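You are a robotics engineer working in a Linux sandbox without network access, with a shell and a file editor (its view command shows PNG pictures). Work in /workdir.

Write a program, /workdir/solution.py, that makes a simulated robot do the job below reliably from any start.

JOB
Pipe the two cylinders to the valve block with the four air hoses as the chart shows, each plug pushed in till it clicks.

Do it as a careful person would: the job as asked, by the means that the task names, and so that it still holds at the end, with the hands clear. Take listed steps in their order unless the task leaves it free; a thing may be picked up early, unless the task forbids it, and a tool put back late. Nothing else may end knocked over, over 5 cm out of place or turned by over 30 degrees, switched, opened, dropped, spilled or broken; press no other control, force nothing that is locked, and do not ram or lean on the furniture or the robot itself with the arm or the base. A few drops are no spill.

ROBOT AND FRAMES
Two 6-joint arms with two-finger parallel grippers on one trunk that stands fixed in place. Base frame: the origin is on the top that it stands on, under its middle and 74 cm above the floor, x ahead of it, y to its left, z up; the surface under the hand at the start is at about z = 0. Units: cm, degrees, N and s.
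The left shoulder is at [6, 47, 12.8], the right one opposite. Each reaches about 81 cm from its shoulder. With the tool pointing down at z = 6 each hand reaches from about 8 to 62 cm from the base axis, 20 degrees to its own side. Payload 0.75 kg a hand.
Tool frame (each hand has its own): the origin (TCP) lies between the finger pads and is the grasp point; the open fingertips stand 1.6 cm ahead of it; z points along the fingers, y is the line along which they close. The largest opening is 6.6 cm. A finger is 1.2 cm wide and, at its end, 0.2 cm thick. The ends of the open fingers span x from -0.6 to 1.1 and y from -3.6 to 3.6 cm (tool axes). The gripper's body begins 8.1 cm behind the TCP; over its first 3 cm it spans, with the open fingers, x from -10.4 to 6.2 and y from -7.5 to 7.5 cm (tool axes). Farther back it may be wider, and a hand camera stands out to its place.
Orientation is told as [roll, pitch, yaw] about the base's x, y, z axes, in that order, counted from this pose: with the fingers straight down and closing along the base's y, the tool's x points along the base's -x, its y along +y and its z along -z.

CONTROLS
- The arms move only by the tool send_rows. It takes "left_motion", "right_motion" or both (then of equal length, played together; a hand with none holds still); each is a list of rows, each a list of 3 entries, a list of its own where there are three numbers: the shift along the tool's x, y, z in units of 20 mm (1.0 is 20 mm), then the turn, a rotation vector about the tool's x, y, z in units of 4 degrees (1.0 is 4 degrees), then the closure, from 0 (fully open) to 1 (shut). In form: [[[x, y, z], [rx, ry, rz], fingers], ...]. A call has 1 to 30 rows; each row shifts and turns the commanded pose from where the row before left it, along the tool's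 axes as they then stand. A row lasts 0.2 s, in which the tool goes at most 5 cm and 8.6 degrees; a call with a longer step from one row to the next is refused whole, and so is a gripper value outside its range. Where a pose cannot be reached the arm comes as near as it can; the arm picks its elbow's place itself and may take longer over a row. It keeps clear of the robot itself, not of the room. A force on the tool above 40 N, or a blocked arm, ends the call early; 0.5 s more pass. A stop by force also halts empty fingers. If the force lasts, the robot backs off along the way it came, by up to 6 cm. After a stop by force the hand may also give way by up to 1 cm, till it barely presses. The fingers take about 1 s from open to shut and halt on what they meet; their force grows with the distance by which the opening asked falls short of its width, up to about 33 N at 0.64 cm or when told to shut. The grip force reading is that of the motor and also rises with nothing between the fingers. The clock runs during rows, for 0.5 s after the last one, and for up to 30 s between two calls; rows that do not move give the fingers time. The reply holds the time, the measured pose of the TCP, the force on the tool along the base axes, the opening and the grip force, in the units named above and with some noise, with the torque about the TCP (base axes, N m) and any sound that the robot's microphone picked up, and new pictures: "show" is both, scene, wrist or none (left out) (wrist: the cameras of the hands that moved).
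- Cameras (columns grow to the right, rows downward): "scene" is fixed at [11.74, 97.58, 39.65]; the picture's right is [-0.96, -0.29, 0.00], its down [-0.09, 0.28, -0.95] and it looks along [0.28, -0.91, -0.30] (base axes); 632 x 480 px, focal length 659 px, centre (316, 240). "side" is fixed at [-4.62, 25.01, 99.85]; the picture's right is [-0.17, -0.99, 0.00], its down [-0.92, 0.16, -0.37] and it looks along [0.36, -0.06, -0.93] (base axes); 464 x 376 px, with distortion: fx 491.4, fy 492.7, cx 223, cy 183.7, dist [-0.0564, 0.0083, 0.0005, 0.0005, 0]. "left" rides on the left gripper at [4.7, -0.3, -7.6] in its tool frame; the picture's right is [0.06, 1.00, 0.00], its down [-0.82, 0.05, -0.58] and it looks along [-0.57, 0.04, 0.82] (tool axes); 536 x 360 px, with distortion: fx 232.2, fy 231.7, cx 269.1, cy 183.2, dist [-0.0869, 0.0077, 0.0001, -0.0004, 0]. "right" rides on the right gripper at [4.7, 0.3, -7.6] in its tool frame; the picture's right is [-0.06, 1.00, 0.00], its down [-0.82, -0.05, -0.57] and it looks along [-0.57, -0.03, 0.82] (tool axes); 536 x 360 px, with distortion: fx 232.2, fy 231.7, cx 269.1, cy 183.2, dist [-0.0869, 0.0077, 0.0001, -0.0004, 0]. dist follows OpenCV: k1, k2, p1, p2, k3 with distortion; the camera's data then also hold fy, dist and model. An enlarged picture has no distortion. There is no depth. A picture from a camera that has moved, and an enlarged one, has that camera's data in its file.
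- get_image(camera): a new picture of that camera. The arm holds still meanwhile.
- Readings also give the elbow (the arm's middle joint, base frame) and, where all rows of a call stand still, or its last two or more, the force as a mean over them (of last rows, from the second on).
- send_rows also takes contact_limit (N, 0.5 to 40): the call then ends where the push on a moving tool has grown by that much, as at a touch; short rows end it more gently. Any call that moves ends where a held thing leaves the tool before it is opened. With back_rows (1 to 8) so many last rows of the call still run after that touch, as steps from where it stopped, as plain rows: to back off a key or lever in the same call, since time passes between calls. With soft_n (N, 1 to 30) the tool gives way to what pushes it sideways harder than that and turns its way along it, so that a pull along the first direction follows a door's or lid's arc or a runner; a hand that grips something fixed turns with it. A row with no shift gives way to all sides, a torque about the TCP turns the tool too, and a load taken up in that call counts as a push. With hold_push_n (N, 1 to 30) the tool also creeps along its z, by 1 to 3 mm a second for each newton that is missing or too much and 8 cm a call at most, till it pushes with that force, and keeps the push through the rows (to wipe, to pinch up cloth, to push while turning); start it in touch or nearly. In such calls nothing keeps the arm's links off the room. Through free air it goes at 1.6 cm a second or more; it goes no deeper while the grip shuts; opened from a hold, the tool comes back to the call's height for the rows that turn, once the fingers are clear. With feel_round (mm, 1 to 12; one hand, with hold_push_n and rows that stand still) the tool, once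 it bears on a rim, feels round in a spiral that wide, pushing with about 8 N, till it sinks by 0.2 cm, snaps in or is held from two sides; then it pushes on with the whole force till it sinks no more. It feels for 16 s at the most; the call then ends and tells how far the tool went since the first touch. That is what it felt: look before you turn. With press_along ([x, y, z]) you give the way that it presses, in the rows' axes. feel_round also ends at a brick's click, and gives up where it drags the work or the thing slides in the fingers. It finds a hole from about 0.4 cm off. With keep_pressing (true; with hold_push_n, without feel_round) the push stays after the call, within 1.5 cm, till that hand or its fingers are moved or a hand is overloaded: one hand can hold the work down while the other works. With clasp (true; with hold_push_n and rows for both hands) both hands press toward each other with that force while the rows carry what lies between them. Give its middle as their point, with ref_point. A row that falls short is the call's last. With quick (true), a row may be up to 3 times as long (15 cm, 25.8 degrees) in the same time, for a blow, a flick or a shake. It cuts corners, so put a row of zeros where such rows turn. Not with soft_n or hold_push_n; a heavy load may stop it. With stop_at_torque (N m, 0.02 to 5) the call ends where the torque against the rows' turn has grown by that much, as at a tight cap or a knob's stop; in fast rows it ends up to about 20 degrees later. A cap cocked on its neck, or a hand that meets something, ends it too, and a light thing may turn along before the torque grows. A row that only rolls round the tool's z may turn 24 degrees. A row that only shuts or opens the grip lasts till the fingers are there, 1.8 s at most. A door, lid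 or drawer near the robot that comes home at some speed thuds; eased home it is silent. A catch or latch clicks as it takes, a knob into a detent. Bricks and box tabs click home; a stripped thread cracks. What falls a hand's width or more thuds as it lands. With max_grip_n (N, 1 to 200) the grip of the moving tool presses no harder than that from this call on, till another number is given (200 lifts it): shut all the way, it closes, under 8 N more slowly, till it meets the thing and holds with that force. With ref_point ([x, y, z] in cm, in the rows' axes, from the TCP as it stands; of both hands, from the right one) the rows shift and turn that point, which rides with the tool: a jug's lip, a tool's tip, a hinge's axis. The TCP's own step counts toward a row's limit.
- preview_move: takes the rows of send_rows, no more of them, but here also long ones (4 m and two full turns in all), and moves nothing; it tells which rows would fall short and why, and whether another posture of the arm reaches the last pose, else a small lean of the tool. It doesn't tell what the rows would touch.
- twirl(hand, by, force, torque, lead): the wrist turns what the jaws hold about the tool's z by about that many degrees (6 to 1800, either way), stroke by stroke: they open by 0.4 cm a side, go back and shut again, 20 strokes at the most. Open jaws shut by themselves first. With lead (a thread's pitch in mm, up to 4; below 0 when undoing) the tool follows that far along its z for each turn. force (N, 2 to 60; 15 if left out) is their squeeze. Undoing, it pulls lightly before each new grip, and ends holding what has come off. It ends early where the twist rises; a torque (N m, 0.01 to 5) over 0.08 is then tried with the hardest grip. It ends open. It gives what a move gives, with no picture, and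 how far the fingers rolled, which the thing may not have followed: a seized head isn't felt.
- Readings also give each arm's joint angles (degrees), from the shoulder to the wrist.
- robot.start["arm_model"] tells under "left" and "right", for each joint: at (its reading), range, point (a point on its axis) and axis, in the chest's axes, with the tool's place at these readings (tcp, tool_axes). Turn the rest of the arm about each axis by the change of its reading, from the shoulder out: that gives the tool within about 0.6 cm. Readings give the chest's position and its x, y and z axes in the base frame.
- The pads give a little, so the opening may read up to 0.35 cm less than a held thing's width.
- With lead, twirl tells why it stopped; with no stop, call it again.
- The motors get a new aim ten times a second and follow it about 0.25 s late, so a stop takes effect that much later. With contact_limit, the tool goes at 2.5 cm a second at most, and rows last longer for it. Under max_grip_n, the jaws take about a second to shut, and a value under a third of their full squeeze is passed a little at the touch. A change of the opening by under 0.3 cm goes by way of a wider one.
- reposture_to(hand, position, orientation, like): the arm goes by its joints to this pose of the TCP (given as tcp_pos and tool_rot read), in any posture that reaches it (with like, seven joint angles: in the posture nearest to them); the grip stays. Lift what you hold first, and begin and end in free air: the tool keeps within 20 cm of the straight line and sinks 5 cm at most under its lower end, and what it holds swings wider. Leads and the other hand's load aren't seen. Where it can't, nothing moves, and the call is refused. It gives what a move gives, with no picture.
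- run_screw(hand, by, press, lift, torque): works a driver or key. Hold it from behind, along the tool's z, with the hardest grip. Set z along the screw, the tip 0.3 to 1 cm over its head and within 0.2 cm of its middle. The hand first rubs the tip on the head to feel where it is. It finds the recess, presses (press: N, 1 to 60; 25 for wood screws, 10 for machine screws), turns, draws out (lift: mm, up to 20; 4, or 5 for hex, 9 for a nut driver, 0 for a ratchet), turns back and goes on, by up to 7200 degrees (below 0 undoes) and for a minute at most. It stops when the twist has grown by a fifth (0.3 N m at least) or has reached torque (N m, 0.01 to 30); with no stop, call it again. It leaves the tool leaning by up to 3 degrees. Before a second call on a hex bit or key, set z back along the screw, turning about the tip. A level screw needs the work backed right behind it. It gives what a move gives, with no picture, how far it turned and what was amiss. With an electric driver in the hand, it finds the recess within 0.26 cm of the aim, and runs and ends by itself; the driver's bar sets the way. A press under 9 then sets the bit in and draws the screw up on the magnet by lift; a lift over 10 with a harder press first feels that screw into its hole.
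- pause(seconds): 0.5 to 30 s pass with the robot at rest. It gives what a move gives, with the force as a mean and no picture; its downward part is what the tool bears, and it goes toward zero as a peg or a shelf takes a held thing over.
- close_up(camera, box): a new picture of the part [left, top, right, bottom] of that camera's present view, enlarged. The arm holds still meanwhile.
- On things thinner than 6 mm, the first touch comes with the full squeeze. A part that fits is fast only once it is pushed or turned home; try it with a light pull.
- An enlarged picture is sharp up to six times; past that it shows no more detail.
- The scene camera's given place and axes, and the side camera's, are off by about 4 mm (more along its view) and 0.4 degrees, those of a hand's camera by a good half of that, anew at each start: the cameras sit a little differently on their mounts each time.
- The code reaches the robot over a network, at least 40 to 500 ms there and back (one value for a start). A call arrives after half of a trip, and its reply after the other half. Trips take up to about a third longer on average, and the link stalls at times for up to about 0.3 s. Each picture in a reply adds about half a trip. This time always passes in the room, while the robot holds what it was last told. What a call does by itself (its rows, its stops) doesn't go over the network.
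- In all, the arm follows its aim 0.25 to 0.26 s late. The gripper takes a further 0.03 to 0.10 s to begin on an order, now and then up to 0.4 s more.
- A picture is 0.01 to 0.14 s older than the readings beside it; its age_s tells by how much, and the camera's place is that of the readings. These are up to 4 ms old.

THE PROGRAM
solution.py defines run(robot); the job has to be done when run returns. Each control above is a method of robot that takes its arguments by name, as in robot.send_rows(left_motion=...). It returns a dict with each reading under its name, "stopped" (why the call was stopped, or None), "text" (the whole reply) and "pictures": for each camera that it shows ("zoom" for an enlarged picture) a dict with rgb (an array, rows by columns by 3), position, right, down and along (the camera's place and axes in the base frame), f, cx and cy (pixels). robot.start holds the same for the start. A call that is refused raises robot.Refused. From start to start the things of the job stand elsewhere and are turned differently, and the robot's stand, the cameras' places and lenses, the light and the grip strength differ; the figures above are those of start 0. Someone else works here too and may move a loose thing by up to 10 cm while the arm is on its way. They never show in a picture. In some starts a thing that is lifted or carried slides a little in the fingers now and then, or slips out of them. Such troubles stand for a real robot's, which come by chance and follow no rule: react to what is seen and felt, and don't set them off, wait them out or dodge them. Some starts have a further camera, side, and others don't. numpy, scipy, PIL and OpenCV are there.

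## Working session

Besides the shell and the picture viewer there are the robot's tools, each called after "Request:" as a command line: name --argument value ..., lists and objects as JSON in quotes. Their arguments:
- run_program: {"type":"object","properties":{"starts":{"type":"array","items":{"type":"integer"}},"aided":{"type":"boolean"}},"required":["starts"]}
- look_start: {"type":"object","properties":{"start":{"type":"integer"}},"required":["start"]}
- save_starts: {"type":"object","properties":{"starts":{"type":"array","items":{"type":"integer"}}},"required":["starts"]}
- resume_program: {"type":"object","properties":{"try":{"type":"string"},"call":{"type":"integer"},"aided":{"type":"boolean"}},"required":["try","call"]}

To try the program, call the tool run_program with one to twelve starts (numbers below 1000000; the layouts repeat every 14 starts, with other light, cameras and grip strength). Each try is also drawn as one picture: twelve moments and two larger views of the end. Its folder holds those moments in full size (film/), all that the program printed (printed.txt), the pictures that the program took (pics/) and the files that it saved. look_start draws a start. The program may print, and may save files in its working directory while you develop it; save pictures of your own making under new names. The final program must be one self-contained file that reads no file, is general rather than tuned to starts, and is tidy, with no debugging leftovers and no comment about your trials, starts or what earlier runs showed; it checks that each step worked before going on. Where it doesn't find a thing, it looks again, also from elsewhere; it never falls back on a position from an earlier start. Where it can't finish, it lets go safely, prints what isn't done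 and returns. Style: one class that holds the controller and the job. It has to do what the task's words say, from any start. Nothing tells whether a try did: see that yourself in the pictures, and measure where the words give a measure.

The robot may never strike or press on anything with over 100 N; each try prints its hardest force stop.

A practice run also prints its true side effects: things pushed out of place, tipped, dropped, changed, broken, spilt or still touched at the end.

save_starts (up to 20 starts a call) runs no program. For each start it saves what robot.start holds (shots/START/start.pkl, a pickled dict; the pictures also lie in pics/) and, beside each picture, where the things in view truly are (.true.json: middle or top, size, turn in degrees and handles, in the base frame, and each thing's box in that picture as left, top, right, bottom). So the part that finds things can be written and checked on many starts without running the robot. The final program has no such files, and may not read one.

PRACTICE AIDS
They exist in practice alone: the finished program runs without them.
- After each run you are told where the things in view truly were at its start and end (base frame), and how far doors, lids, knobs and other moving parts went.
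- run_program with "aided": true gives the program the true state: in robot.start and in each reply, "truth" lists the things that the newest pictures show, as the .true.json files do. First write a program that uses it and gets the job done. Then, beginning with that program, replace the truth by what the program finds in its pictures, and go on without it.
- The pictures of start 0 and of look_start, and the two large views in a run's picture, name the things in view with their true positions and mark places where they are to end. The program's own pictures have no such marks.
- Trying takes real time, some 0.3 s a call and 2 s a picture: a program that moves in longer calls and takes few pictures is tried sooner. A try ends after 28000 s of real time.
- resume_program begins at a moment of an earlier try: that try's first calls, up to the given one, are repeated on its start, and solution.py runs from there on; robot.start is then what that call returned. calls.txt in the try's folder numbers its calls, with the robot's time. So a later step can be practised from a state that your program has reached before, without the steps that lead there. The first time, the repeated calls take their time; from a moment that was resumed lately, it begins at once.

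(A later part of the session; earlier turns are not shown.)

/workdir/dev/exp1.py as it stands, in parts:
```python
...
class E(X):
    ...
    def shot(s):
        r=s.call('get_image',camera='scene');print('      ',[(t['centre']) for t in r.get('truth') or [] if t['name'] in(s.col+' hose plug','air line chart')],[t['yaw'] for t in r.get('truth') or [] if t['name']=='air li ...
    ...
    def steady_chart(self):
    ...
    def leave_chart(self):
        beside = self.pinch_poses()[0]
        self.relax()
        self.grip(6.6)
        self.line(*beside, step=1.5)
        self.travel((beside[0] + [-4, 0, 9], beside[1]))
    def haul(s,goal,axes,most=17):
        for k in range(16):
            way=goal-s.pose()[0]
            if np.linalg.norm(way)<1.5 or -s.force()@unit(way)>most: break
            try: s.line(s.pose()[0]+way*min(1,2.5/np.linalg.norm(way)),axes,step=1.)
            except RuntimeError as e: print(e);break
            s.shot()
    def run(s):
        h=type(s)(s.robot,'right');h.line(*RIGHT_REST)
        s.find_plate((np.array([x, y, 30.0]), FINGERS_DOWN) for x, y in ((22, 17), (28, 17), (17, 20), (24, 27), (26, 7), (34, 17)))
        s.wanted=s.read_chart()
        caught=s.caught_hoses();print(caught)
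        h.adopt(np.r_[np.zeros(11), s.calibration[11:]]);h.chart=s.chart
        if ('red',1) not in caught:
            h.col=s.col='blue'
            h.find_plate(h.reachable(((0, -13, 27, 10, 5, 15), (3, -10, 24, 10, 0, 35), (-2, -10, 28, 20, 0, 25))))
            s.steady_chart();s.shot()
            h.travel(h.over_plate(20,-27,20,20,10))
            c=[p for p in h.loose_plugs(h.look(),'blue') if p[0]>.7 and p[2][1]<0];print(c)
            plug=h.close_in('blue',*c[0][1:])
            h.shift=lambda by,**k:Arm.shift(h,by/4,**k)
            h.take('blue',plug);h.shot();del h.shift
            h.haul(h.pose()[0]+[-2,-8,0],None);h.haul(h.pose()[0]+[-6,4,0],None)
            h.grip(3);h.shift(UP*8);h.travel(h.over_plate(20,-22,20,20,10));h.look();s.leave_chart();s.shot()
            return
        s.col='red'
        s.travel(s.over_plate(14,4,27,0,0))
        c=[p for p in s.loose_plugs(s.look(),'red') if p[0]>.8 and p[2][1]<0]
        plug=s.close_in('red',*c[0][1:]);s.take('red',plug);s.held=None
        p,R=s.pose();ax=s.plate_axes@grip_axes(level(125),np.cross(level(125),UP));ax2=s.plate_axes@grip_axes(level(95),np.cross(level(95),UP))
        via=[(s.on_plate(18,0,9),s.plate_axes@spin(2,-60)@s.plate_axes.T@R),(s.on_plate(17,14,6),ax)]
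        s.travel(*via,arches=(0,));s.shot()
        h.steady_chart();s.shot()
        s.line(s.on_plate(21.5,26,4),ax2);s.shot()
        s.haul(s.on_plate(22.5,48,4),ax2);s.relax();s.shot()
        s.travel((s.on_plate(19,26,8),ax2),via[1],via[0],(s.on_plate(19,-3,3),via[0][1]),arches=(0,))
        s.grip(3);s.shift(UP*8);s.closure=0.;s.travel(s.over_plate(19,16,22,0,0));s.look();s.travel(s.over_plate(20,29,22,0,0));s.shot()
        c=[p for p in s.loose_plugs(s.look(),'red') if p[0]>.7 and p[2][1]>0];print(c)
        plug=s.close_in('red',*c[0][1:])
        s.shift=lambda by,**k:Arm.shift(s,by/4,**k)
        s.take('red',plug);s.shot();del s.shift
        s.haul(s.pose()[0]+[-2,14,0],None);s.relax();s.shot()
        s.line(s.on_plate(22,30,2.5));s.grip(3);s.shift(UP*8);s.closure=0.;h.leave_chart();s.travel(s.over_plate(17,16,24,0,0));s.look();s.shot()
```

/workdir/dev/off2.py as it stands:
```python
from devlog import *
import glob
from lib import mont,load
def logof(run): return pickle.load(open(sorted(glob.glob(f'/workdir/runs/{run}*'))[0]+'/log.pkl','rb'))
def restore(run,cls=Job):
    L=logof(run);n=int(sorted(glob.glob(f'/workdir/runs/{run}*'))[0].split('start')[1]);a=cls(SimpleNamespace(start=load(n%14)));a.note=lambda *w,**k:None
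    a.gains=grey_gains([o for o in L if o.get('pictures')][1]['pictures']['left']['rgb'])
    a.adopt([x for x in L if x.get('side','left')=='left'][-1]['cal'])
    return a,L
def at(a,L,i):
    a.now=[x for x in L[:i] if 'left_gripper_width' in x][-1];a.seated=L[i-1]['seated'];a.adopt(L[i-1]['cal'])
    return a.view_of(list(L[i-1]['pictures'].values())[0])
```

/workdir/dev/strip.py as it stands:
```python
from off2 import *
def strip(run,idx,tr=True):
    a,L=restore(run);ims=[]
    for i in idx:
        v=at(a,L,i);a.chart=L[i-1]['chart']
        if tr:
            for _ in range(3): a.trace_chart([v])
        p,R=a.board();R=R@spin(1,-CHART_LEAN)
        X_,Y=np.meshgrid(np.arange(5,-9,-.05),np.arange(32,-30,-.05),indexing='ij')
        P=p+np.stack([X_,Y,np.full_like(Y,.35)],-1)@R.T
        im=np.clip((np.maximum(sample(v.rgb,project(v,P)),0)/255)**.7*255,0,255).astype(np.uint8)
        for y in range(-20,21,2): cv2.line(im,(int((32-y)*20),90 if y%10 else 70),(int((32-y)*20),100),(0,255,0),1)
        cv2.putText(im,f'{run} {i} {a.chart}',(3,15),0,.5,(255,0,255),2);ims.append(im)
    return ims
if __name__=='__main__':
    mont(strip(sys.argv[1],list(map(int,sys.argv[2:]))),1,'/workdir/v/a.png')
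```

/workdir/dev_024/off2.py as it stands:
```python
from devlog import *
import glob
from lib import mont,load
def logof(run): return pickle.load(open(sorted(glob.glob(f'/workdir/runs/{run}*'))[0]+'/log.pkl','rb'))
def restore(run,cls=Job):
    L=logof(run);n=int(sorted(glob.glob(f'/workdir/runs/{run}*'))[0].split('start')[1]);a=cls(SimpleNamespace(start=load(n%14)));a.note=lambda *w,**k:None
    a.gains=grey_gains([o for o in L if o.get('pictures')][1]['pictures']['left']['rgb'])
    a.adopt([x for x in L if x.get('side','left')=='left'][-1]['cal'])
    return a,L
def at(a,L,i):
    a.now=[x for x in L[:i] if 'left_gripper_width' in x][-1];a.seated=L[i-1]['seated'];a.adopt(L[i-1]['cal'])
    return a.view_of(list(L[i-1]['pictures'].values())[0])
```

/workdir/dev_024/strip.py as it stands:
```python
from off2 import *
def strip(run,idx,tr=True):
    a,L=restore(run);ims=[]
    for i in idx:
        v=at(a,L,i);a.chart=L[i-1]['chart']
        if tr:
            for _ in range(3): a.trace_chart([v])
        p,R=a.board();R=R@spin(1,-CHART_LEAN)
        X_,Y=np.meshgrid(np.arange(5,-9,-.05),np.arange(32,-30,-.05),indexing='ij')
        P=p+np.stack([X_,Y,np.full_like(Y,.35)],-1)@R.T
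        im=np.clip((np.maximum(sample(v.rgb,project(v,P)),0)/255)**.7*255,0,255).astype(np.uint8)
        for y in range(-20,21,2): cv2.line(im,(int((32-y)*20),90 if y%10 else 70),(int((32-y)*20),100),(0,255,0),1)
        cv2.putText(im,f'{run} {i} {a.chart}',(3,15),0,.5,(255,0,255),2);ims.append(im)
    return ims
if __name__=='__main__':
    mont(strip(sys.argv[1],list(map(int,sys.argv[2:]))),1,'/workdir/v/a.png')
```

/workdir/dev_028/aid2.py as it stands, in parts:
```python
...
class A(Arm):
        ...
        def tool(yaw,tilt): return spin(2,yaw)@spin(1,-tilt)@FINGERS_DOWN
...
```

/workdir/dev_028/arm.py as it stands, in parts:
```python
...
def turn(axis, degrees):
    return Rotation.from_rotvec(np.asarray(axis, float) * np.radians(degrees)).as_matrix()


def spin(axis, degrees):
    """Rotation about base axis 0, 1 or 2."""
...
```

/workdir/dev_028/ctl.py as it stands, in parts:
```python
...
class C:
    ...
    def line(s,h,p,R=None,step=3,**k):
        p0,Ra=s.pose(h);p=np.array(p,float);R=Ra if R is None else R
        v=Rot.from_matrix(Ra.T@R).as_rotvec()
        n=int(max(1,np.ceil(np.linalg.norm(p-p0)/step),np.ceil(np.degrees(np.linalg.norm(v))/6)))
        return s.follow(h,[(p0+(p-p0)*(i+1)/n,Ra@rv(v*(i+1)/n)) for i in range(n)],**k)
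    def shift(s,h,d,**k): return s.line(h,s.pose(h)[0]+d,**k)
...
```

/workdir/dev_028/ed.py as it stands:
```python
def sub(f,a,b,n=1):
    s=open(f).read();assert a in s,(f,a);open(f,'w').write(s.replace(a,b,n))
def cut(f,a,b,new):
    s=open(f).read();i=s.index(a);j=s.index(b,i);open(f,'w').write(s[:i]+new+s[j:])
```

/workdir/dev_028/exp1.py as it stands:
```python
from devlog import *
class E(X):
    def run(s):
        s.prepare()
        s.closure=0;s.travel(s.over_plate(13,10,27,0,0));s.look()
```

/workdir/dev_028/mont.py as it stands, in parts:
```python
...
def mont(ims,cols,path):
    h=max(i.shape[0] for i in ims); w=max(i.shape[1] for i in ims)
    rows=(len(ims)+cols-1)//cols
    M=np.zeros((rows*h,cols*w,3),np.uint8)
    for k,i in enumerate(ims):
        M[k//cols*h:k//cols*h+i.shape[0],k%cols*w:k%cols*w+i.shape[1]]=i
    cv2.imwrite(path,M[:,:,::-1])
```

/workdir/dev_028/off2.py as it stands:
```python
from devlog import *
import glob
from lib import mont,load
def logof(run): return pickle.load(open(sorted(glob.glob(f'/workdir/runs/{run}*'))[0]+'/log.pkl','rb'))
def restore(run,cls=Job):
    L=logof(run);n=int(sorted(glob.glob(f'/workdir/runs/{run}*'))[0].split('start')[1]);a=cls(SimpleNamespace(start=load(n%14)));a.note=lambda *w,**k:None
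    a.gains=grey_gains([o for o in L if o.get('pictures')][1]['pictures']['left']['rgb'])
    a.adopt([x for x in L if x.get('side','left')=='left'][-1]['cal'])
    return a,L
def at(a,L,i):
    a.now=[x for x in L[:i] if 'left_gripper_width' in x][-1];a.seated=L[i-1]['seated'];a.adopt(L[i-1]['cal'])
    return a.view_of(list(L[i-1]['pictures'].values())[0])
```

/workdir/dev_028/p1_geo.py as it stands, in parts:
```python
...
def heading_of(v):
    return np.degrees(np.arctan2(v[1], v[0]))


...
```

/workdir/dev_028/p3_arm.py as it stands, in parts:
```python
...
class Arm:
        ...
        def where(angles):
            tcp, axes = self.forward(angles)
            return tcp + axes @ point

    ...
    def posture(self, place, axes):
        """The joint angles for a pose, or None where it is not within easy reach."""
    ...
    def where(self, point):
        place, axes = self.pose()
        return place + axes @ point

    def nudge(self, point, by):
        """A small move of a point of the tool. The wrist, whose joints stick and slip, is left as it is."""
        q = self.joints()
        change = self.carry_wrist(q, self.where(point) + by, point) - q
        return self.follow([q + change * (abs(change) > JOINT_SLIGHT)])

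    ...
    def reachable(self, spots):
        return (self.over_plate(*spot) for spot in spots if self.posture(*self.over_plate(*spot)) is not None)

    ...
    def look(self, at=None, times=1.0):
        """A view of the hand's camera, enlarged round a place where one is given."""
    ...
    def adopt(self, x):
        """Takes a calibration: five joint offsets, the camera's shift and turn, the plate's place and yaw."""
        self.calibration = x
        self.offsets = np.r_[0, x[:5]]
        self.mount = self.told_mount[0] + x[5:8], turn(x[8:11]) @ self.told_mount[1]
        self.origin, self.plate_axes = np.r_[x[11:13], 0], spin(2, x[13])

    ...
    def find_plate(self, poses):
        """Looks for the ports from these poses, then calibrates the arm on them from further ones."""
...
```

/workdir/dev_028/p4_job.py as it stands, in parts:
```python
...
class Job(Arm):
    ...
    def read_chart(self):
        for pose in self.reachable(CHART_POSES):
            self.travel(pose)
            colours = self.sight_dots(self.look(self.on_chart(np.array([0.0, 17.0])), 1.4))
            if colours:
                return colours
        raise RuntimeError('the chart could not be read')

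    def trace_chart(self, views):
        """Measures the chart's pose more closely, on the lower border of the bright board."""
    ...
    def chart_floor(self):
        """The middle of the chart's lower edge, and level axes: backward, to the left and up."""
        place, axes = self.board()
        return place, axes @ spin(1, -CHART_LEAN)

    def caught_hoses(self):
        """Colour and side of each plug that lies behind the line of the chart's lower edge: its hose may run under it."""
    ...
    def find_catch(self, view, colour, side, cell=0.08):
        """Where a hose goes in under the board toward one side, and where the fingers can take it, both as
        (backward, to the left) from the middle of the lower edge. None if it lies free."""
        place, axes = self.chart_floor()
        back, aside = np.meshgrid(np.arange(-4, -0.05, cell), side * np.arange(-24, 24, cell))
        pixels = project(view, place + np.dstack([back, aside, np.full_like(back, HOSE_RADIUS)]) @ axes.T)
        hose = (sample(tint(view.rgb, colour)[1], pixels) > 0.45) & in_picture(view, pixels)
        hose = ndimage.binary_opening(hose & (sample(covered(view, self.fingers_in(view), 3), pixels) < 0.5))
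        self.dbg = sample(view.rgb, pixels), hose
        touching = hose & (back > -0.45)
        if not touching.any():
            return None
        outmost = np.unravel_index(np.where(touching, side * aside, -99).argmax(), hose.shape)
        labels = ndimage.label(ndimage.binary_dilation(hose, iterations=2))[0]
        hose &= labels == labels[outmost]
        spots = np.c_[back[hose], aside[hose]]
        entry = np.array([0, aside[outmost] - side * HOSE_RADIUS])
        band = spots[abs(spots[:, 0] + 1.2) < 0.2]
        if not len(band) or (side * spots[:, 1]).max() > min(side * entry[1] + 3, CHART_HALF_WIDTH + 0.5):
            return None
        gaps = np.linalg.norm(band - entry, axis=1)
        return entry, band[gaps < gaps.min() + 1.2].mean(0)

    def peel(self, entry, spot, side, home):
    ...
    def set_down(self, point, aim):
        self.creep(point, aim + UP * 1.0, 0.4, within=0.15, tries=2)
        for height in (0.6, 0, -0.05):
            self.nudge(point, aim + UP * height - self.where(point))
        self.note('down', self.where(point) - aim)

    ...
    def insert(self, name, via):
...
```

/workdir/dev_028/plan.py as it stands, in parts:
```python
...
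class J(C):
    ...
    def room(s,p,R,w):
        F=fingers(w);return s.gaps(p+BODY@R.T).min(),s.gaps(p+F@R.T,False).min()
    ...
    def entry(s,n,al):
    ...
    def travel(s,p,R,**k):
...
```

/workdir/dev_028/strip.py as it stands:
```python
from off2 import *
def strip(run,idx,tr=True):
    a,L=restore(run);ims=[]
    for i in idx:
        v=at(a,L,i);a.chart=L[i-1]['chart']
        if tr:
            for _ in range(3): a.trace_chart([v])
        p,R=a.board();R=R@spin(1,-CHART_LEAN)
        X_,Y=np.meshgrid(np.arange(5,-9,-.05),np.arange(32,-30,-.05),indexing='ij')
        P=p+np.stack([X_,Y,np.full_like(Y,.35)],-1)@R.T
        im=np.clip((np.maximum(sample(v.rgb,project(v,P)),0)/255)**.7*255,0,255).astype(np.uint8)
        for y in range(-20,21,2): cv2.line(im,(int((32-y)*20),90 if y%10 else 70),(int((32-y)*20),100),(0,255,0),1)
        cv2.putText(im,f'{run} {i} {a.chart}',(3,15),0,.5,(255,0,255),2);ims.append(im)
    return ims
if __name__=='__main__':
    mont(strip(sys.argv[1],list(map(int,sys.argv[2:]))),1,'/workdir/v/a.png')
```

```bash
cd /workdir; for n in 0 11 10 5; do echo == $n; grep -A200 "steady_chart" runs/031_start$n/trace.txt | grep -E "^       \[|stopped|haul" | grep -v PIC| sed 's/\], \[/ |/g;s/[][,]//g' | cut -c1-170; done
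```

```text
== 0
       50.4 41.5 0.7 |39.7 29.2 5.3 |58.3 14.5 13.3 -89.0 24.73 -40.21 24.87 0.7 -0.2 -0.2 0.4 -0.3 1.7 6.6
       50.3 41.6 0.7 |44.4 40.3 2.8 |58.3 14.6 13.3 -89.0 54.77 -1.44 9.11 -5.1 -3.2 16.8 6.6 -10.1 -2.7 0.25
48 haul<run 84.7 21.27 25.88  3.77 F 6.4 -12.3 -2.2 w 1.12   
       50.1 42.4 0.7 |44.5 41.7 2.7 |57.4 15.5 13.3 -88.0 54.01 -0.46 9.1 -3.9 2.0 17.2 6.4 -12.3 -2.2 0.25
50 haul<run 86.6 21.38 27.5   3.78 F 5.9 -14.4 -3.4 w 1.12   
       50.1 43.3 0.7 |44.6 43.1 2.7 |56.7 16.4 13.3 -88.0 53.23 0.4 9.1 -2.7 5.5 15.9 5.9 -14.4 -3.4 0.25
52 haul<run 88.6 21.54 29.45  3.86 F 7.4 -18.1 -3.7 w 1.13   
       50.0 43.8 0.7 |44.8 44.4 2.6 |56.2 16.8 13.3 -88.0 52.83 0.85 9.11 -1.8 10.0 15.5 7.4 -18.1 -3.7 0.3
       50.1 43.8 0.7 |44.8 44.6 2.7 |56.2 16.8 13.3 -89.0 52.82 0.87 9.11 -1.9 8.0 15.1 5.3 -15.3 -2.1 0.3
56 run<go 97.2 21.65  0.84  5.01 F 0.6 -1.8 0.9 w 1.14  stopped in row 25 (left hand): the force on the tool passed its limit at 40 N (the reading 
== 11
       49.5 41.5 0.7 |39.9 29.2 5.3 |58.0 14.4 13.3 -90.0 24.57 -40.25 24.85 0.7 0.2 -0.2 0.9 -0.4 1.8 6.62
       49.5 41.5 0.7 |44.5 41.6 2.5 |58.0 14.4 13.3 -90.0 53.75 -1.89 8.96 -8.4 -5.4 16.2 4.9 -2.2 -1.5 0.27
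58 haul<run 82.4 21.56 28.39  3.78 F 5.5 -3.0 -1.9 w 1.17   
       49.6 41.5 0.7 |44.8 44.0 2.6 |58.0 14.5 13.3 -90.0 53.76 -1.88 8.96 -6.2 -4.6 17.1 5.5 -3.0 -1.9 0.27
60 haul<run 83.9 21.61 30.93  3.81 F 5.0 -1.8 -2.4 w 1.17   
       49.6 41.5 0.7 |44.8 46.6 2.7 |58.0 14.5 13.3 -90.0 53.77 -1.88 8.96 -6.6 -6.2 16.1 5.0 -1.8 -2.4 0.27
62 haul<run 85.3 21.77 33.2   3.88 F 5.6 -2.5 -1.4 w 1.17   
       49.5 41.5 0.7 |45.0 48.8 2.7 |58.0 14.5 13.3 -90.0 53.77 -1.87 8.96 -6.0 -5.1 15.7 5.6 -2.5 -1.4 0.27
64 haul<run 86.7 22.02 34.47  3.8  F 5.7 -7.3 -1.1 w 1.17   
       49.5 41.3 0.7 |45.2 50.1 2.6 |58.0 14.5 13.3 -90.0 53.76 -1.84 8.97 -3.0 -1.1 16.1 5.7 -7.3 -1.1 0.27
66 haul<run 88.2 22.16 35.88  3.82 F 2.1 -10.6 0.6 w 1.17   
       49.2 42.2 0.7 |45.4 51.5 2.7 |57.3 15.4 13.3 -90.0 53.06 -0.97 8.96 -1.8 2.6 15.1 2.1 -10.6 0.6 0.27
68 haul<run 89.7 22.32 37.11  3.78 F 0.2 -15.1 -0.5 w 1.17   
       49.1 42.9 0.7 |45.5 52.7 2.7 |56.6 16.1 13.3 -89.0 52.42 -0.29 8.96 -2.0 6.1 14.3 0.2 -15.1 -0.5 0.29
70 haul<run 91.1 22.72 38.74  3.91 F -3.2 -17.7 -1.4 w 1.17   
       49.4 43.7 0.9 |45.9 54.4 2.8 |56.4 16.5 13.4 -91.0 51.92 0.29 8.98 -0.5 9.2 15.1 -3.2 -17.7 -1.4 0.31
       49.5 43.7 1.0 |45.9 54.8 2.9 |56.4 16.5 13.4 -91.0 51.92 0.31 8.98 -0.2 10.4 13.5 2.1 -15.8 -0.6 0.31
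74 run<go 98.7 21.63  0.75  6.4  F 3.1 -2.2 2.2 w 1.17  stopped in row 25 (left hand): the force on the tool passed its limit at 43 N (the reading 
== 10
       53.9 40.6 0.7 |44.9 29.2 5.6 |64.3 14.9 13.3 -87.0 24.73 -40.27 24.72 0.8 -0.1 -0.5 0.7 0.5 1.9 6.59
       54.0 40.5 0.7 |49.3 41.6 2.8 |64.3 14.9 13.3 -87.0 60.91 -6.13 9.24 7.9 2.5 6.7 6.0 -3.1 -1.3 0.27
51 haul<run 78.3 21.58 28.27  3.81 F 6.7 -1.7 -1.4 w 1.18   
       53.9 40.5 0.7 |49.7 43.8 2.9 |64.3 14.9 13.3 -87.0 60.9 -6.13 9.24 6.5 2.0 5.8 6.7 -1.7 -1.4 0.27
53 haul<run 79.9 21.69 30.01  3.76 F 6.5 -2.8 -1.6 w 1.18   
       53.9 40.2 0.7 |49.9 45.6 2.8 |64.3 14.9 13.3 -87.0 60.9 -6.13 9.24 5.7 2.6 7.1 6.5 -2.8 -1.6 0.27
55 haul<run 81.5 21.85 31.41  3.71 F 7.0 -6.1 -3.5 w 1.18   
       53.7 41.0 0.7 |50.0 47.0 2.7 |63.6 15.7 13.3 -87.0 60.24 -5.28 9.25 3.7 4.9 6.9 7.0 -6.1 -3.5 0.27
57 haul<run 83.1 21.91 32.75  3.78 F 6.8 -9.5 -2.6 w 1.18   
       53.9 42.0 0.7 |50.1 48.4 2.8 |63.3 16.4 13.5 -88.0 59.68 -4.48 9.25 2.8 7.2 6.9 6.8 -9.5 -2.6 0.27
59 haul<run 84.7 21.99 34.33  3.72 F 4.1 -11.3 -3.0 w 1.18   
       53.8 42.9 0.9 |50.1 50.0 2.8 |63.0 16.8 14.1 -88.0 59.22 -3.89 9.3 2.3 8.6 6.0 4.1 -11.3 -3.0 0.27
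61 haul<run 86.3 22.28 36.01  3.94 F 8.1 -15.3 -2.6 w 1.18   
       54.1 43.0 1.2 |50.5 51.7 3.1 |62.6 17.3 14.6 -89.0 58.69 -3.26 9.34 2.2 9.4 7.0 8.1 -15.3 -2.6 0.27
63 haul<run 87.9 22.41 37.53  4.01 F -1.6 -16.9 -1.1 w 1.18   
       54.3 43.4 1.4 |50.6 53.2 3.1 |62.2 17.8 14.9 -89.0 58.17 -2.59 9.31 2.1 11.5 7.6 -1.6 -16.9 -1.1 0.27
65 haul<run 89.4 22.8 39.3  4.3 F -2.1 -17.8 1.1 w 1.18   
       55.3 44.0 1.6 |51.0 54.9 3.4 |62.0 18.3 15.3 -90.0 57.63 -1.97 9.34 2.0 14.2 7.0 -2.1 -17.8 1.1 0.28
       55.8 44.4 1.5 |50.9 55.4 3.4 |62.0 18.3 15.3 -90.0 57.62 -1.95 9.34 2.3 14.3 6.9 1.6 -16.1 -1.4 0.28
       56.8 42.6 0.8 |48.5 17.5 1.1 |65.2 15.1 13.3 -90.0 60.66 -5.73 9.22 1.0 0.5 5.8 6.5 -0.4 2.3 0.28
       57.0 42.8 1.8 |48.5 17.5 1.1 |65.1 15.0 13.3 -90.0 60.66 -5.77 9.21 0.6 1.5 6.4 0.1 -0.7 -3.7 0.28
90 haul<run 122.9 27.6  28.57  2.77 F 6.6 -3.2 -2.3 w 1.15   
       56.6 44.1 1.8 |48.5 17.5 1.1 |65.0 15.1 13.3 -90.0 60.65 -5.77 9.21 0.2 1.1 6.8 6.6 -3.2 -2.3 0.25
92 haul<run 124.5 27.37 29.54  2.65 F 6.6 -7.1 -2.9 w 1.15   
       56.3 45.2 1.7 |48.5 17.5 1.1 |64.6 15.3 13.4 -89.0 60.52 -5.57 9.22 0.5 2.9 5.4 6.6 -7.1 -2.9 0.25
94 haul<run 126.1 27.06 31.14  2.76 F 4.5 -11.2 -3.0 w 1.15   
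       56.1 48.2 1.9 |48.5 17.5 1.1 |64.1 16.1 13.5 -89.0 59.97 -4.87 9.23 0.8 5.0 6.0 4.5 -11.2 -3.0 0.25
96 haul<run 127.8 27.15 33.01  3.19 F -1.1 0.8 -0.2 w 0.01  stopped in row 1 (left hand): the held thing left the tool; the commanded pose is now the  
stopped in row 1 (left hand): the held thing left the tool; the commanded pose is now the measured one
       51.2 46.2 0.7 |47.7 16.0 1.7 |63.2 16.1 13.3 -87.0 60.05 -4.99 9.19 -4.7 -1.0 -0.3 -0.6 0.1 0.1 0.25
       51.0 46.2 0.7 |47.7 16.0 1.7 |62.8 16.0 13.3 -88.0 57.24 -10.95 18.26 7.2 2.0 -1.9 -5.5 2.8 -2.1 6.58
== 5
       42.5 29.0 0.7 |52.3 -11.0 0.8 |58.4 15.1 13.3 -90.0 25.34 0.72 25.38 -2.5 -2.7 -1.7 -5.9 1.5 14.6 6.58
       42.5 28.9 0.7 |52.5 -10.5 1.6 |58.6 15.0 13.3 -90.0 51.04 -10.5 2.29 0.2 3.1 -4.7 -2.2 -0.5 12.6 1.19
60 haul<run 95.0  26.12 -26.02   2.83 F 6.1 11.8 -3.7 w 1.19 R  
       42.7 28.3 0.7 |51.1 -11.6 1.8 |58.2 14.2 13.3 -91.0 49.62 -11.57 2.59 6.1 11.8 -3.7 -0.7 -2.4 11.1 1.19
62 haul<run 96.9  25.4  -27.54   2.86 F 5.5 15.3 -4.6 w 1.19 R  
       43.0 27.2 0.7 |50.4 -13.1 1.8 |57.8 13.6 13.4 -91.0 48.92 -13.1 2.63 5.5 15.3 -4.6 -1.0 -5.0 11.7 1.19
64 haul<run 98.7  25.32 -29.66   3.19 F 5.2 15.6 -2.8 w 1.19 R  
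       41.9 25.0 0.7 |50.3 -15.2 2.1 |57.7 12.8 13.8 -91.0 48.86 -15.22 2.96 5.2 15.6 -2.8 -0.4 -9.1 11.8 1.19
66 haul<run 100.6  24.96 -30.63   3.05 F 5.0 21.1 -1.7 w 1.19 R  
       41.8 24.1 0.7 |49.9 -16.1 2.0 |57.5 12.2 13.8 -91.0 48.52 -16.2 2.82 5.0 21.1 -1.7 -0.1 -10.4 12.1 1.19
68 haul<run 102.4  24.17 -31.1    2.93 F 6.0 14.1 -3.3 w 1.19 R  
       41.8 23.7 0.7 |49.1 -16.6 1.9 |57.4 12.0 13.8 -91.0 47.73 -16.68 2.72 6.0 14.1 -3.3 -1.9 -10.8 13.7 1.19
70 haul<run 104.3  23.02 -30.8    2.82 F 6.1 10.2 -1.9 w 1.19 R  
       41.8 23.7 0.7 |47.9 -16.3 1.8 |57.1 11.9 13.6 -92.0 46.58 -16.38 2.62 6.1 10.2 -1.9 -2.3 -8.9 13.0 1.19
72 haul<run 106.2  21.6  -29.83   2.9  F -1.3 -1.1 -0.6 w 1.19 R  
       41.8 24.1 0.7 |46.5 -15.4 1.9 |56.6 12.0 13.3 -94.0 45.17 -15.41 2.72 -1.3 -1.1 -0.6 -2.9 -7.1 12.8 1.19
74 haul<run 108.2  20.28 -28.46   3.11 F -2.7 -3.9 0.2 w 1.19 R  
       41.9 24.5 0.7 |45.2 -14.0 2.1 |56.6 12.4 13.3 -94.0 43.85 -14.04 2.93 -2.7 -3.9 0.2 -1.4 -5.6 12.1 1.19
76 haul<run 110.0  19.09 -26.84   3.04 F -2.3 -4.1 0.0 w 1.19 R  
       41.9 25.1 0.7 |44.0 -12.4 2.0 |56.7 12.8 13.3 -95.0 42.66 -12.43 2.86 -2.3 -4.1 0.0 -1.2 -4.6 12.4 1.19
       41.9 25.1 0.7 |49.6 -13.0 0.7 |57.8 14.5 13.3 -93.0 43.24 -7.18 20.49 -4.7 -4.8 -2.4 5.3 1.6 -2.2 2.96
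```

```bash
cd /workdir/dev; python3 - <<'E'
from strip import *
ims=strip('028_start5',[25])+strip('028_start0',[23])+strip('028_start11',[23])+strip('028_start10',[23])
mont([cv2.resize(i[20:260],None,fx=.9,fy=.9) for i in ims],1,'/workdir/v/a.png')
a,L=restore('028_start5');v=at(a,L,25);a.chart=L[24]['chart'];a.trace_chart([v]);print(a.chart,a.find_catch(v,'blue',-1),(v.tool[0]-a.origin))
E
grep -E "edge|traced" ../runs/028_start5/trace.txt
```

```text
[25.15  0.15  0.  ] None [ 15.66 -10.72  20.79]grep: ../runs/028_start5/trace.txt: No such file or directory
```

View /workdir/v/a.png

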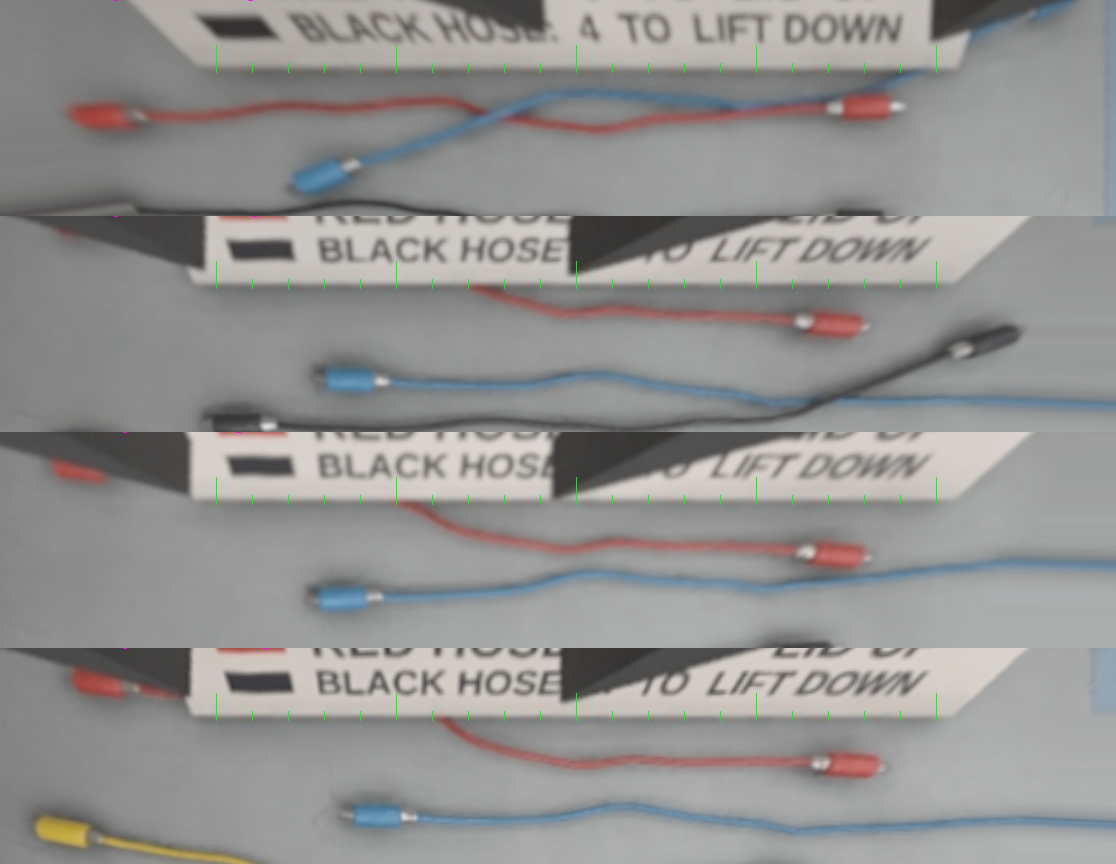

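```bash
cd /workdir/dev; cp exp1.py exp_peel.py; python3 - <<'E'
from ed import *
sub('p4_job.py',"""        band = spots[abs(spots[:, 0] + 1.2) < 0.2]
        if not len(band) or (side * spots[:, 1]).max() > min(side * entry[1] + 3, CHART_HALF_WIDTH + 0.5):
            return None
        gaps = np.linalg.norm(band - entry, axis=1)
        return entry, band[gaps < gaps.min() + 1.2].mean(0)
""","""        band = spots[abs(np.linalg.norm(spots - entry, axis=1) - 1.7) < 0.4]
        if not len(band) or (side * spots[:, 1]).max() > min(side * entry[1] + 3, CHART_HALF_WIDTH + 0.5):
            return None
        return entry, band.mean(0)
""")
cut('exp1.py',"    def haul(","\0" if 0 else "    def haul(","")
s=open('exp1.py').read();s=s[:s.index("    def haul(")]+'''    def run(s):
        h=type(s)(s.robot,'right');h.line(*RIGHT_REST)
        s.find_plate((np.array([x, y, 30.0]), FINGERS_DOWN) for x, y in ((22, 17), (28, 17), (17, 20), (24, 27), (26, 7), (34, 17)))
        s.wanted=s.read_chart()
        caught=s.caught_hoses();print(caught)
        h.adopt(np.r_[np.zeros(11), s.calibration[11:]]);h.chart=s.chart
        s.col,side=('red',1) if ('red',1) in caught else ('blue',-1)
        aside=side*10;s.closure=0.
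        s.travel(next(s.reachable((s.chart[0] - back, aside + left, 21, yaw, tilt) for back, left, yaw, tilt in CATCH_POSES)))
        view=s.look();s.trace_chart([view]);entry,spot=s.find_catch(view,s.col,side);print(entry,spot)
        place,floor=s.chart_floor()
        def pose(tip,heading):
            axes = floor @ turn([sideways, -13, 0]) @ spin(2, heading) @ FINGERS_DOWN
            return tip - axes @ FINGER_END, axes
        grip=place+floor@[*spot,0];heading=heading_of(spot-entry)
        if heading>0: heading-=180
        for sideways in range(0, -41, -5):
            if s.posture(*pose(grip + floor @ [0, side * 5, 5], heading)) is not None: break
        print(heading,sideways,s.room(*pose(grip,heading),1.4))
        s.closure = 1 - 1.4 / FULL_OPENING
        s.travel(pose(grip - floor[:, 0] * 1.5 + UP * 5, heading), pose(grip + UP * 1.6, heading), arches=(0,))
        s.look(s.where(UP * 1.2), 2.2)
        s.set_down(FINGER_END, grip + UP * 0.1)
        s.closure=1.;s.nudge(FINGER_END, -UP * 0.1);s.grip(0)
        s.look(s.where(UP * 1.2), 2.2);s.shot()
        far=CHART_HALF_WIDTH+1.5-side*entry[1]
        for k,d in enumerate(np.arange(1.5,far+1.5,1.5)):
            s.line(*pose(grip+floor@[0,side*d,.25],heading),step=.5);s.look(s.where(UP * 1.2), 1.5);s.shot()
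            if k==1 and side>0: h.steady_chart();s.shot()
        s.line(*pose(grip+floor@[-3,side*d,.5],heading),step=.5);s.look();s.shot()
        s.line(*pose(grip+floor@[-3,side*d/2,.5],heading),step=1);s.shot()
        s.grip(2);s.shift(UP*8);s.closure=0.
        if side>0: h.leave_chart()
        s.travel(next(s.reachable((s.chart[0] - back, aside + left, 24, yaw, tilt) for back, left, yaw, tilt in CATCH_POSES)));s.look();s.shot()
'''
open('exp1.py','w').write(s)
E
python3 - <<'E'
import sys;sys.path.insert(0,'/workdir/dev')
from off2 import *
for r,i,c,sd in(('028_start5',25,'blue',-1),('028_start0',23,'red',1),('028_start10',23,'red',1),('028_start11',23,'red',1),('028_start4',23,'red',1)):
  a,L=restore(r);v=at(a,L,i);a.chart=L[i-1]['chart'];a.trace_chart([v]);print(a.chart,a.find_catch(v,c,sd))
E
```

```text
[25.15  0.15  0.  ] (array([  0.  , -18.58]), array([ -0.66, -17.13]))
[25.05 -0.2   0.1 ] (array([0.  , 5.38]), array([-0.54,  3.78]))
[25.05 -0.35  0.2 ] (array([0.  , 7.22]), array([-1.  ,  5.87]))
[25.  -0.3  0.1] (array([0.  , 9.38]), array([-0.73,  7.86]))
[24.95 -0.2   0.1 ] (array([0.  , 8.42]), array([-0.92,  7.  ]))
```

Request:
run_program --starts '[0,11,10,5]' --aided true

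```text
start 0: the program crashed; ended at 95 s after 65 calls; force stops 0; side effects: al chart is still touched; al red hose is still touched; picture: runs/032_start0/film.png
truly, at the start (base frame, cm): blue air hose middle [42.6, 6.4, 0.3]; blue hose plug middle [43.2, 27.4, 0.6], turned 179.0 degrees; blue hose plug middle [42.2, -14.5, 0.6], turned 0.0 degrees; yellow air hose middle [38.0, 21.1, 0.3]; yellow hose plug middle [39.2, 42.0, 0.6], turned -4.0 degrees; yellow hose plug middle [36.8, 0.2, 0.6], turned 177.0 degrees; red air hose middle [48.9, 21.5, 0.4]; red hose plug middle [51.7, 42.2, 0.7], turned -12.0 degrees; red hose plug middle [46.3, 0.8, 0.6], turned 175.0 degrees; black air hose middle [41.3, 12.7, 0.5]; black hose plug middle [40.7, 33.6, 0.6], turned -180.0 degrees; black hose plug middle [45.4, -7.7, 0.6], turned 19.0 degrees; air line chart middle [58.2, 15.1, 13.3], turned -90.0 degrees; plug-in relay middle [31.8, -22.8, 2.0], turned -90.0 degrees; red fuse middle [25.8, -22.8, 1.9], turned -90.0 degrees; terminal plug middle [19.8, -26.0, 1.7], turned -90.0 degrees
truly, at the end (base frame, cm): blue air hose middle [42.6, 6.4, 0.3]; blue hose plug middle [43.2, 27.4, 0.6], turned 179.0 degrees; blue hose plug middle [42.2, -14.5, 0.6], turned 0.0 degrees; yellow air hose middle [38.0, 21.1, 0.3]; yellow hose plug middle [39.2, 42.0, 0.6], turned -4.0 degrees; yellow hose plug middle [36.8, 0.2, 0.6], turned 177.0 degrees; red air hose middle [49.6, 31.0, 1.2]; red hose plug middle [52.2, 47.5, 0.7], turned 7.0 degrees; red hose plug middle [45.0, 14.3, 0.7], turned 175.0 degrees; black air hose middle [41.3, 12.7, 0.5]; black hose plug middle [40.7, 33.6, 0.6], turned -180.0 degrees; black hose plug middle [45.4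, -7.7, 0.6], turned 19.0 degrees; air line chart middle [57.2, 20.3, 13.4], turned -93.0 degrees; plug-in relay middle [31.8, -22.8, 2.0], turned -90.0 degrees; main board middle [43.8, -30.0, 2.5], turned -90.0 degrees; plug-in relay middle [31.8, -27.6, 2.0], turned -90.0 degrees

Traceback (most recent call last):
  File "solution.py", line 3, in run
    def run(robot): E(robot).go()
                    ~~~~~~~~~~~^^
  File "/workdir/dev/devlog.py", line 37, in go
    try: s.run()
         ~~~~~^^
  File "/workdir/dev/exp1.py", line 54, in run
    s.line(*pose(grip+floor@[0,side*d,.25],heading),step=.5);s.look(s.where(UP * 1.2), 1.5);s.shot()
    ~~~~~~^^^^^^^^^^^^^^^^^^^^^^^^^^^^^^^^^^^^^^^^^^^^^^^^^^
  File "/workdir/dev/p3_arm.py", line 145, in line
    return self.follow([self.inverse(*pose) for pose in poses], **options)
           ~~~~~~~~~~~^^^^^^^^^^^^^^^^^^^^^^^^^^^^^^^^^^^^^^^^^^^^^^^^^^^^
  File "/workdir/dev/p3_arm.py", line 129, in follow
    reply = self.send(aims, **options)
  File "/workdir/dev/p3_arm.py", line 116, in send
    raise RuntimeError(reply['stopped'])
RuntimeError: stopped in row 6 (left hand): the arm was blocked; the commanded pose is now the measured one

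start 11: the program ran to its end; ended at 97 s after 81 calls; force stops 0; side effects: none; picture: runs/032_start11/film.png
truly, at the start (base frame, cm): blue air hose middle [44.1, 6.8, 0.3]; blue hose plug middle [43.0, 27.7, 0.6], turned -177.0 degrees; blue hose plug middle [45.4, -14.2, 0.6], turned 3.0 degrees; yellow air hose middle [35.5, 14.9, 1.4]; yellow hose plug middle [31.8, 35.0, 1.9], turned -104.0 degrees; yellow hose plug middle [36.7, -5.9, 0.6], turned 0.0 degrees; red air hose middle [47.6, 21.4, 0.4]; red hose plug middle [50.2, 42.2, 0.7], turned -16.0 degrees; red hose plug middle [45.5, 0.7, 0.7], turned 173.0 degrees; black air hose middle [38.0, 23.2, 0.3]; black hose plug middle [36.0, 44.1, 0.6], turned -171.0 degrees; black hose plug middle [40.0, 2.3, 0.6], turned 5.0 degrees; plug-in relay middle [31.8, -22.8, 2.0], turned -90.0 degrees; red fuse middle [25.8, -22.8, 1.9], turned -90.0 degrees; terminal plug middle [19.8, -26.0, 1.7], turned -90.0 degrees; plug-in relay middle [31.8, -27.6, 2.0], turned -90.0 degrees
truly, at the end (base frame, cm): blue air hose middle [44.5, 6.9, 0.3]; blue hose plug middle [42.9, 27.8, 0.7], turned 3.0 degrees; blue hose plug middle [47.3, -13.9, 0.7], turned 12.0 degrees; yellow air hose middle [35.5, 14.9, 1.4]; yellow hose plug middle [31.8, 35.0, 1.9], turned -104.0 degrees; yellow hose plug middle [36.7, -5.9, 0.6], turned 0.0 degrees; red air hose middle [46.8, 30.3, 0.4]; red hose plug middle [50.9, 47.2, 0.7], turned -15.0 degrees; red hose plug middle [44.8, 12.2, 0.7], turned -2.0 degrees; black air hose middle [38.0, 23.2, 0.3]; black hose plug middle [36.0, 44.1, 0.6], turned -171.0 degrees; black hose plug middle [40.0, 2.3, 0.6], turned 5.0 degrees; air line chart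 middle [57.3, 18.0, 13.3], turned -89.0 degrees; main board middle [43.8, -30.0, 2.5], turned -90.0 degrees; plug-in relay middle [31.8, -22.8, 2.0], turned -90.0 degrees; plug-in relay middle [31.8, -27.6, 2.0], turned -90.0 degrees

start 10: the program ran to its end; ended at 110 s after 91 calls; force stops 0; side effects: none; picture: runs/032_start10/film.png
truly, at the start (base frame, cm): blue air hose middle [47.8, 4.8, 0.3]; blue hose plug middle [47.9, 25.8, 0.6], turned 179.0 degrees; blue hose plug middle [47.9, -16.2, 0.6], turned 0.0 degrees; yellow air hose middle [42.2, 22.7, 0.3]; yellow hose plug middle [47.0, 43.0, 0.6], turned -11.0 degrees; yellow hose plug middle [39.3, 2.1, 0.6], turned -178.0 degrees; red air hose middle [52.8, 20.4, 0.4]; red hose plug middle [55.3, 41.1, 0.7], turned 176.0 degrees; red hose plug middle [50.8, -0.2, 0.7], turned -4.0 degrees; black air hose middle [42.8, 23.6, 0.3]; black hose plug middle [41.9, 44.5, 0.6], turned 180.0 degrees; black hose plug middle [44.3, 2.7, 0.6], turned -4.0 degrees; red fuse middle [30.8, -22.8, 1.9], turned -90.0 degrees; plug-in relay middle [36.8, -22.8, 2.0], turned -90.0 degrees; terminal plug middle [24.8, -26.0, 1.7], turned -90.0 degrees; yellow fuse middle [30.8, -27.6, 1.9], turned -90.0 degrees
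truly, at the end (base frame, cm): blue air hose middle [46.9, 5.2, 0.3]; blue hose plug middle [46.2, 26.1, 0.7], turned 6.0 degrees; blue hose plug middle [47.8, -15.8, 0.7], turned 1.0 degrees; yellow air hose middle [42.2, 22.7, 0.3]; yellow hose plug middle [47.0, 43.0, 0.6], turned -11.0 degrees; yellow hose plug middle [39.3, 2.1, 0.6], turned -178.0 degrees; red air hose middle [50.2, 28.0, 0.6]; red hose plug middle [54.4, 47.3, 0.7], turned -17.0 degrees; red hose plug middle [47.7, 8.4, 0.7], turned -3.0 degrees; black air hose middle [42.8, 23.6, 0.3]; black hose plug middle [41.9, 44.5, 0.6], turned 180.0 degrees; black hose plug middle [44.3, 2.7, 0.6], turned -4.0 degrees; air line chart middle [60.3, 21.9, 13.3], turned -93.0 degrees; main board middle [48.8, -30.0, 2.5], turned -90.0 degrees; plug-in relay middle [36.8, -22.8, 2.0], turned -90.0 degrees; plug-in relay middle [36.8, -27.6, 2.0], turned -90.0 degrees

start 5: the program ran to its end; ended at 77 s after 54 calls; force stops 0; side effects: none; picture: runs/032_start5/film.png
truly, at the start (base frame, cm): blue air hose middle [47.0, 8.8, 0.4]; blue hose plug middle [42.5, 29.0, 0.6], turned -158.0 degrees; blue hose plug middle [52.3, -11.0, 0.7], turned 14.0 degrees; yellow air hose middle [36.9, 22.0, 0.3]; yellow hose plug middle [37.1, 43.0, 0.6], turned -1.0 degrees; yellow hose plug middle [36.5, 1.0, 0.6], turned 179.0 degrees; red air hose middle [46.2, 20.1, 0.3]; red hose plug middle [45.8, 41.0, 0.6], turned 2.0 degrees; red hose plug middle [46.4, -0.9, 0.6], turned -179.0 degrees; black air hose middle [40.4, 20.5, 0.3]; black hose plug middle [40.6, 41.4, 0.7], turned 179.0 degrees; black hose plug middle [40.1, -0.5, 0.7], turned -1.0 degrees; plug-in relay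 middle [31.8, -37.2, 2.0], turned -90.0 degrees; relay unit chassis middle [30.3, -56.0, 4.1], turned -90.0 degrees; plug-in relay middle [31.8, -32.4, 2.0], turned -90.0 degrees; power converter middle [25.8, -37.2, 1.8], turned -90.0 degrees
truly, at the end (base frame, cm): blue air hose middle [44.8, 6.0, 0.5]; blue hose plug middle [44.4, 26.1, 0.7], turned -168.0 degrees; blue hose plug middle [52.5, -7.9, 0.9], turned 74.0 degrees; yellow air hose middle [36.9, 22.0, 0.3]; yellow hose plug middle [37.1, 43.0, 0.6], turned -1.0 degrees; yellow hose plug middle [36.5, 1.0, 0.6], turned 179.0 degrees; red air hose middle [45.2, 20.2, 0.5]; red hose plug middle [45.0, 41.1, 0.7], turned 3.0 degrees; red hose plug middle [41.6, -0.4, 0.6], turned 168.0 degrees; black air hose middle [40.4, 20.5, 0.3]; black hose plug middle [40.6, 41.4, 0.7], turned 179.0 degrees; black hose plug middle [40.1, -0.5, 0.7], turned 179.0 degrees; air line chart middle [55.9, 13.1, 13.3], turned -91.0 degrees; power converter middle [25.8, -37.2, 1.8], turned -90.0 degrees; plug-in relay middle [31.8, -37.2, 2.0], turned -90.0 degrees; logic card middle [25.8, -32.4, 2.3], turned -90.0 degrees
```

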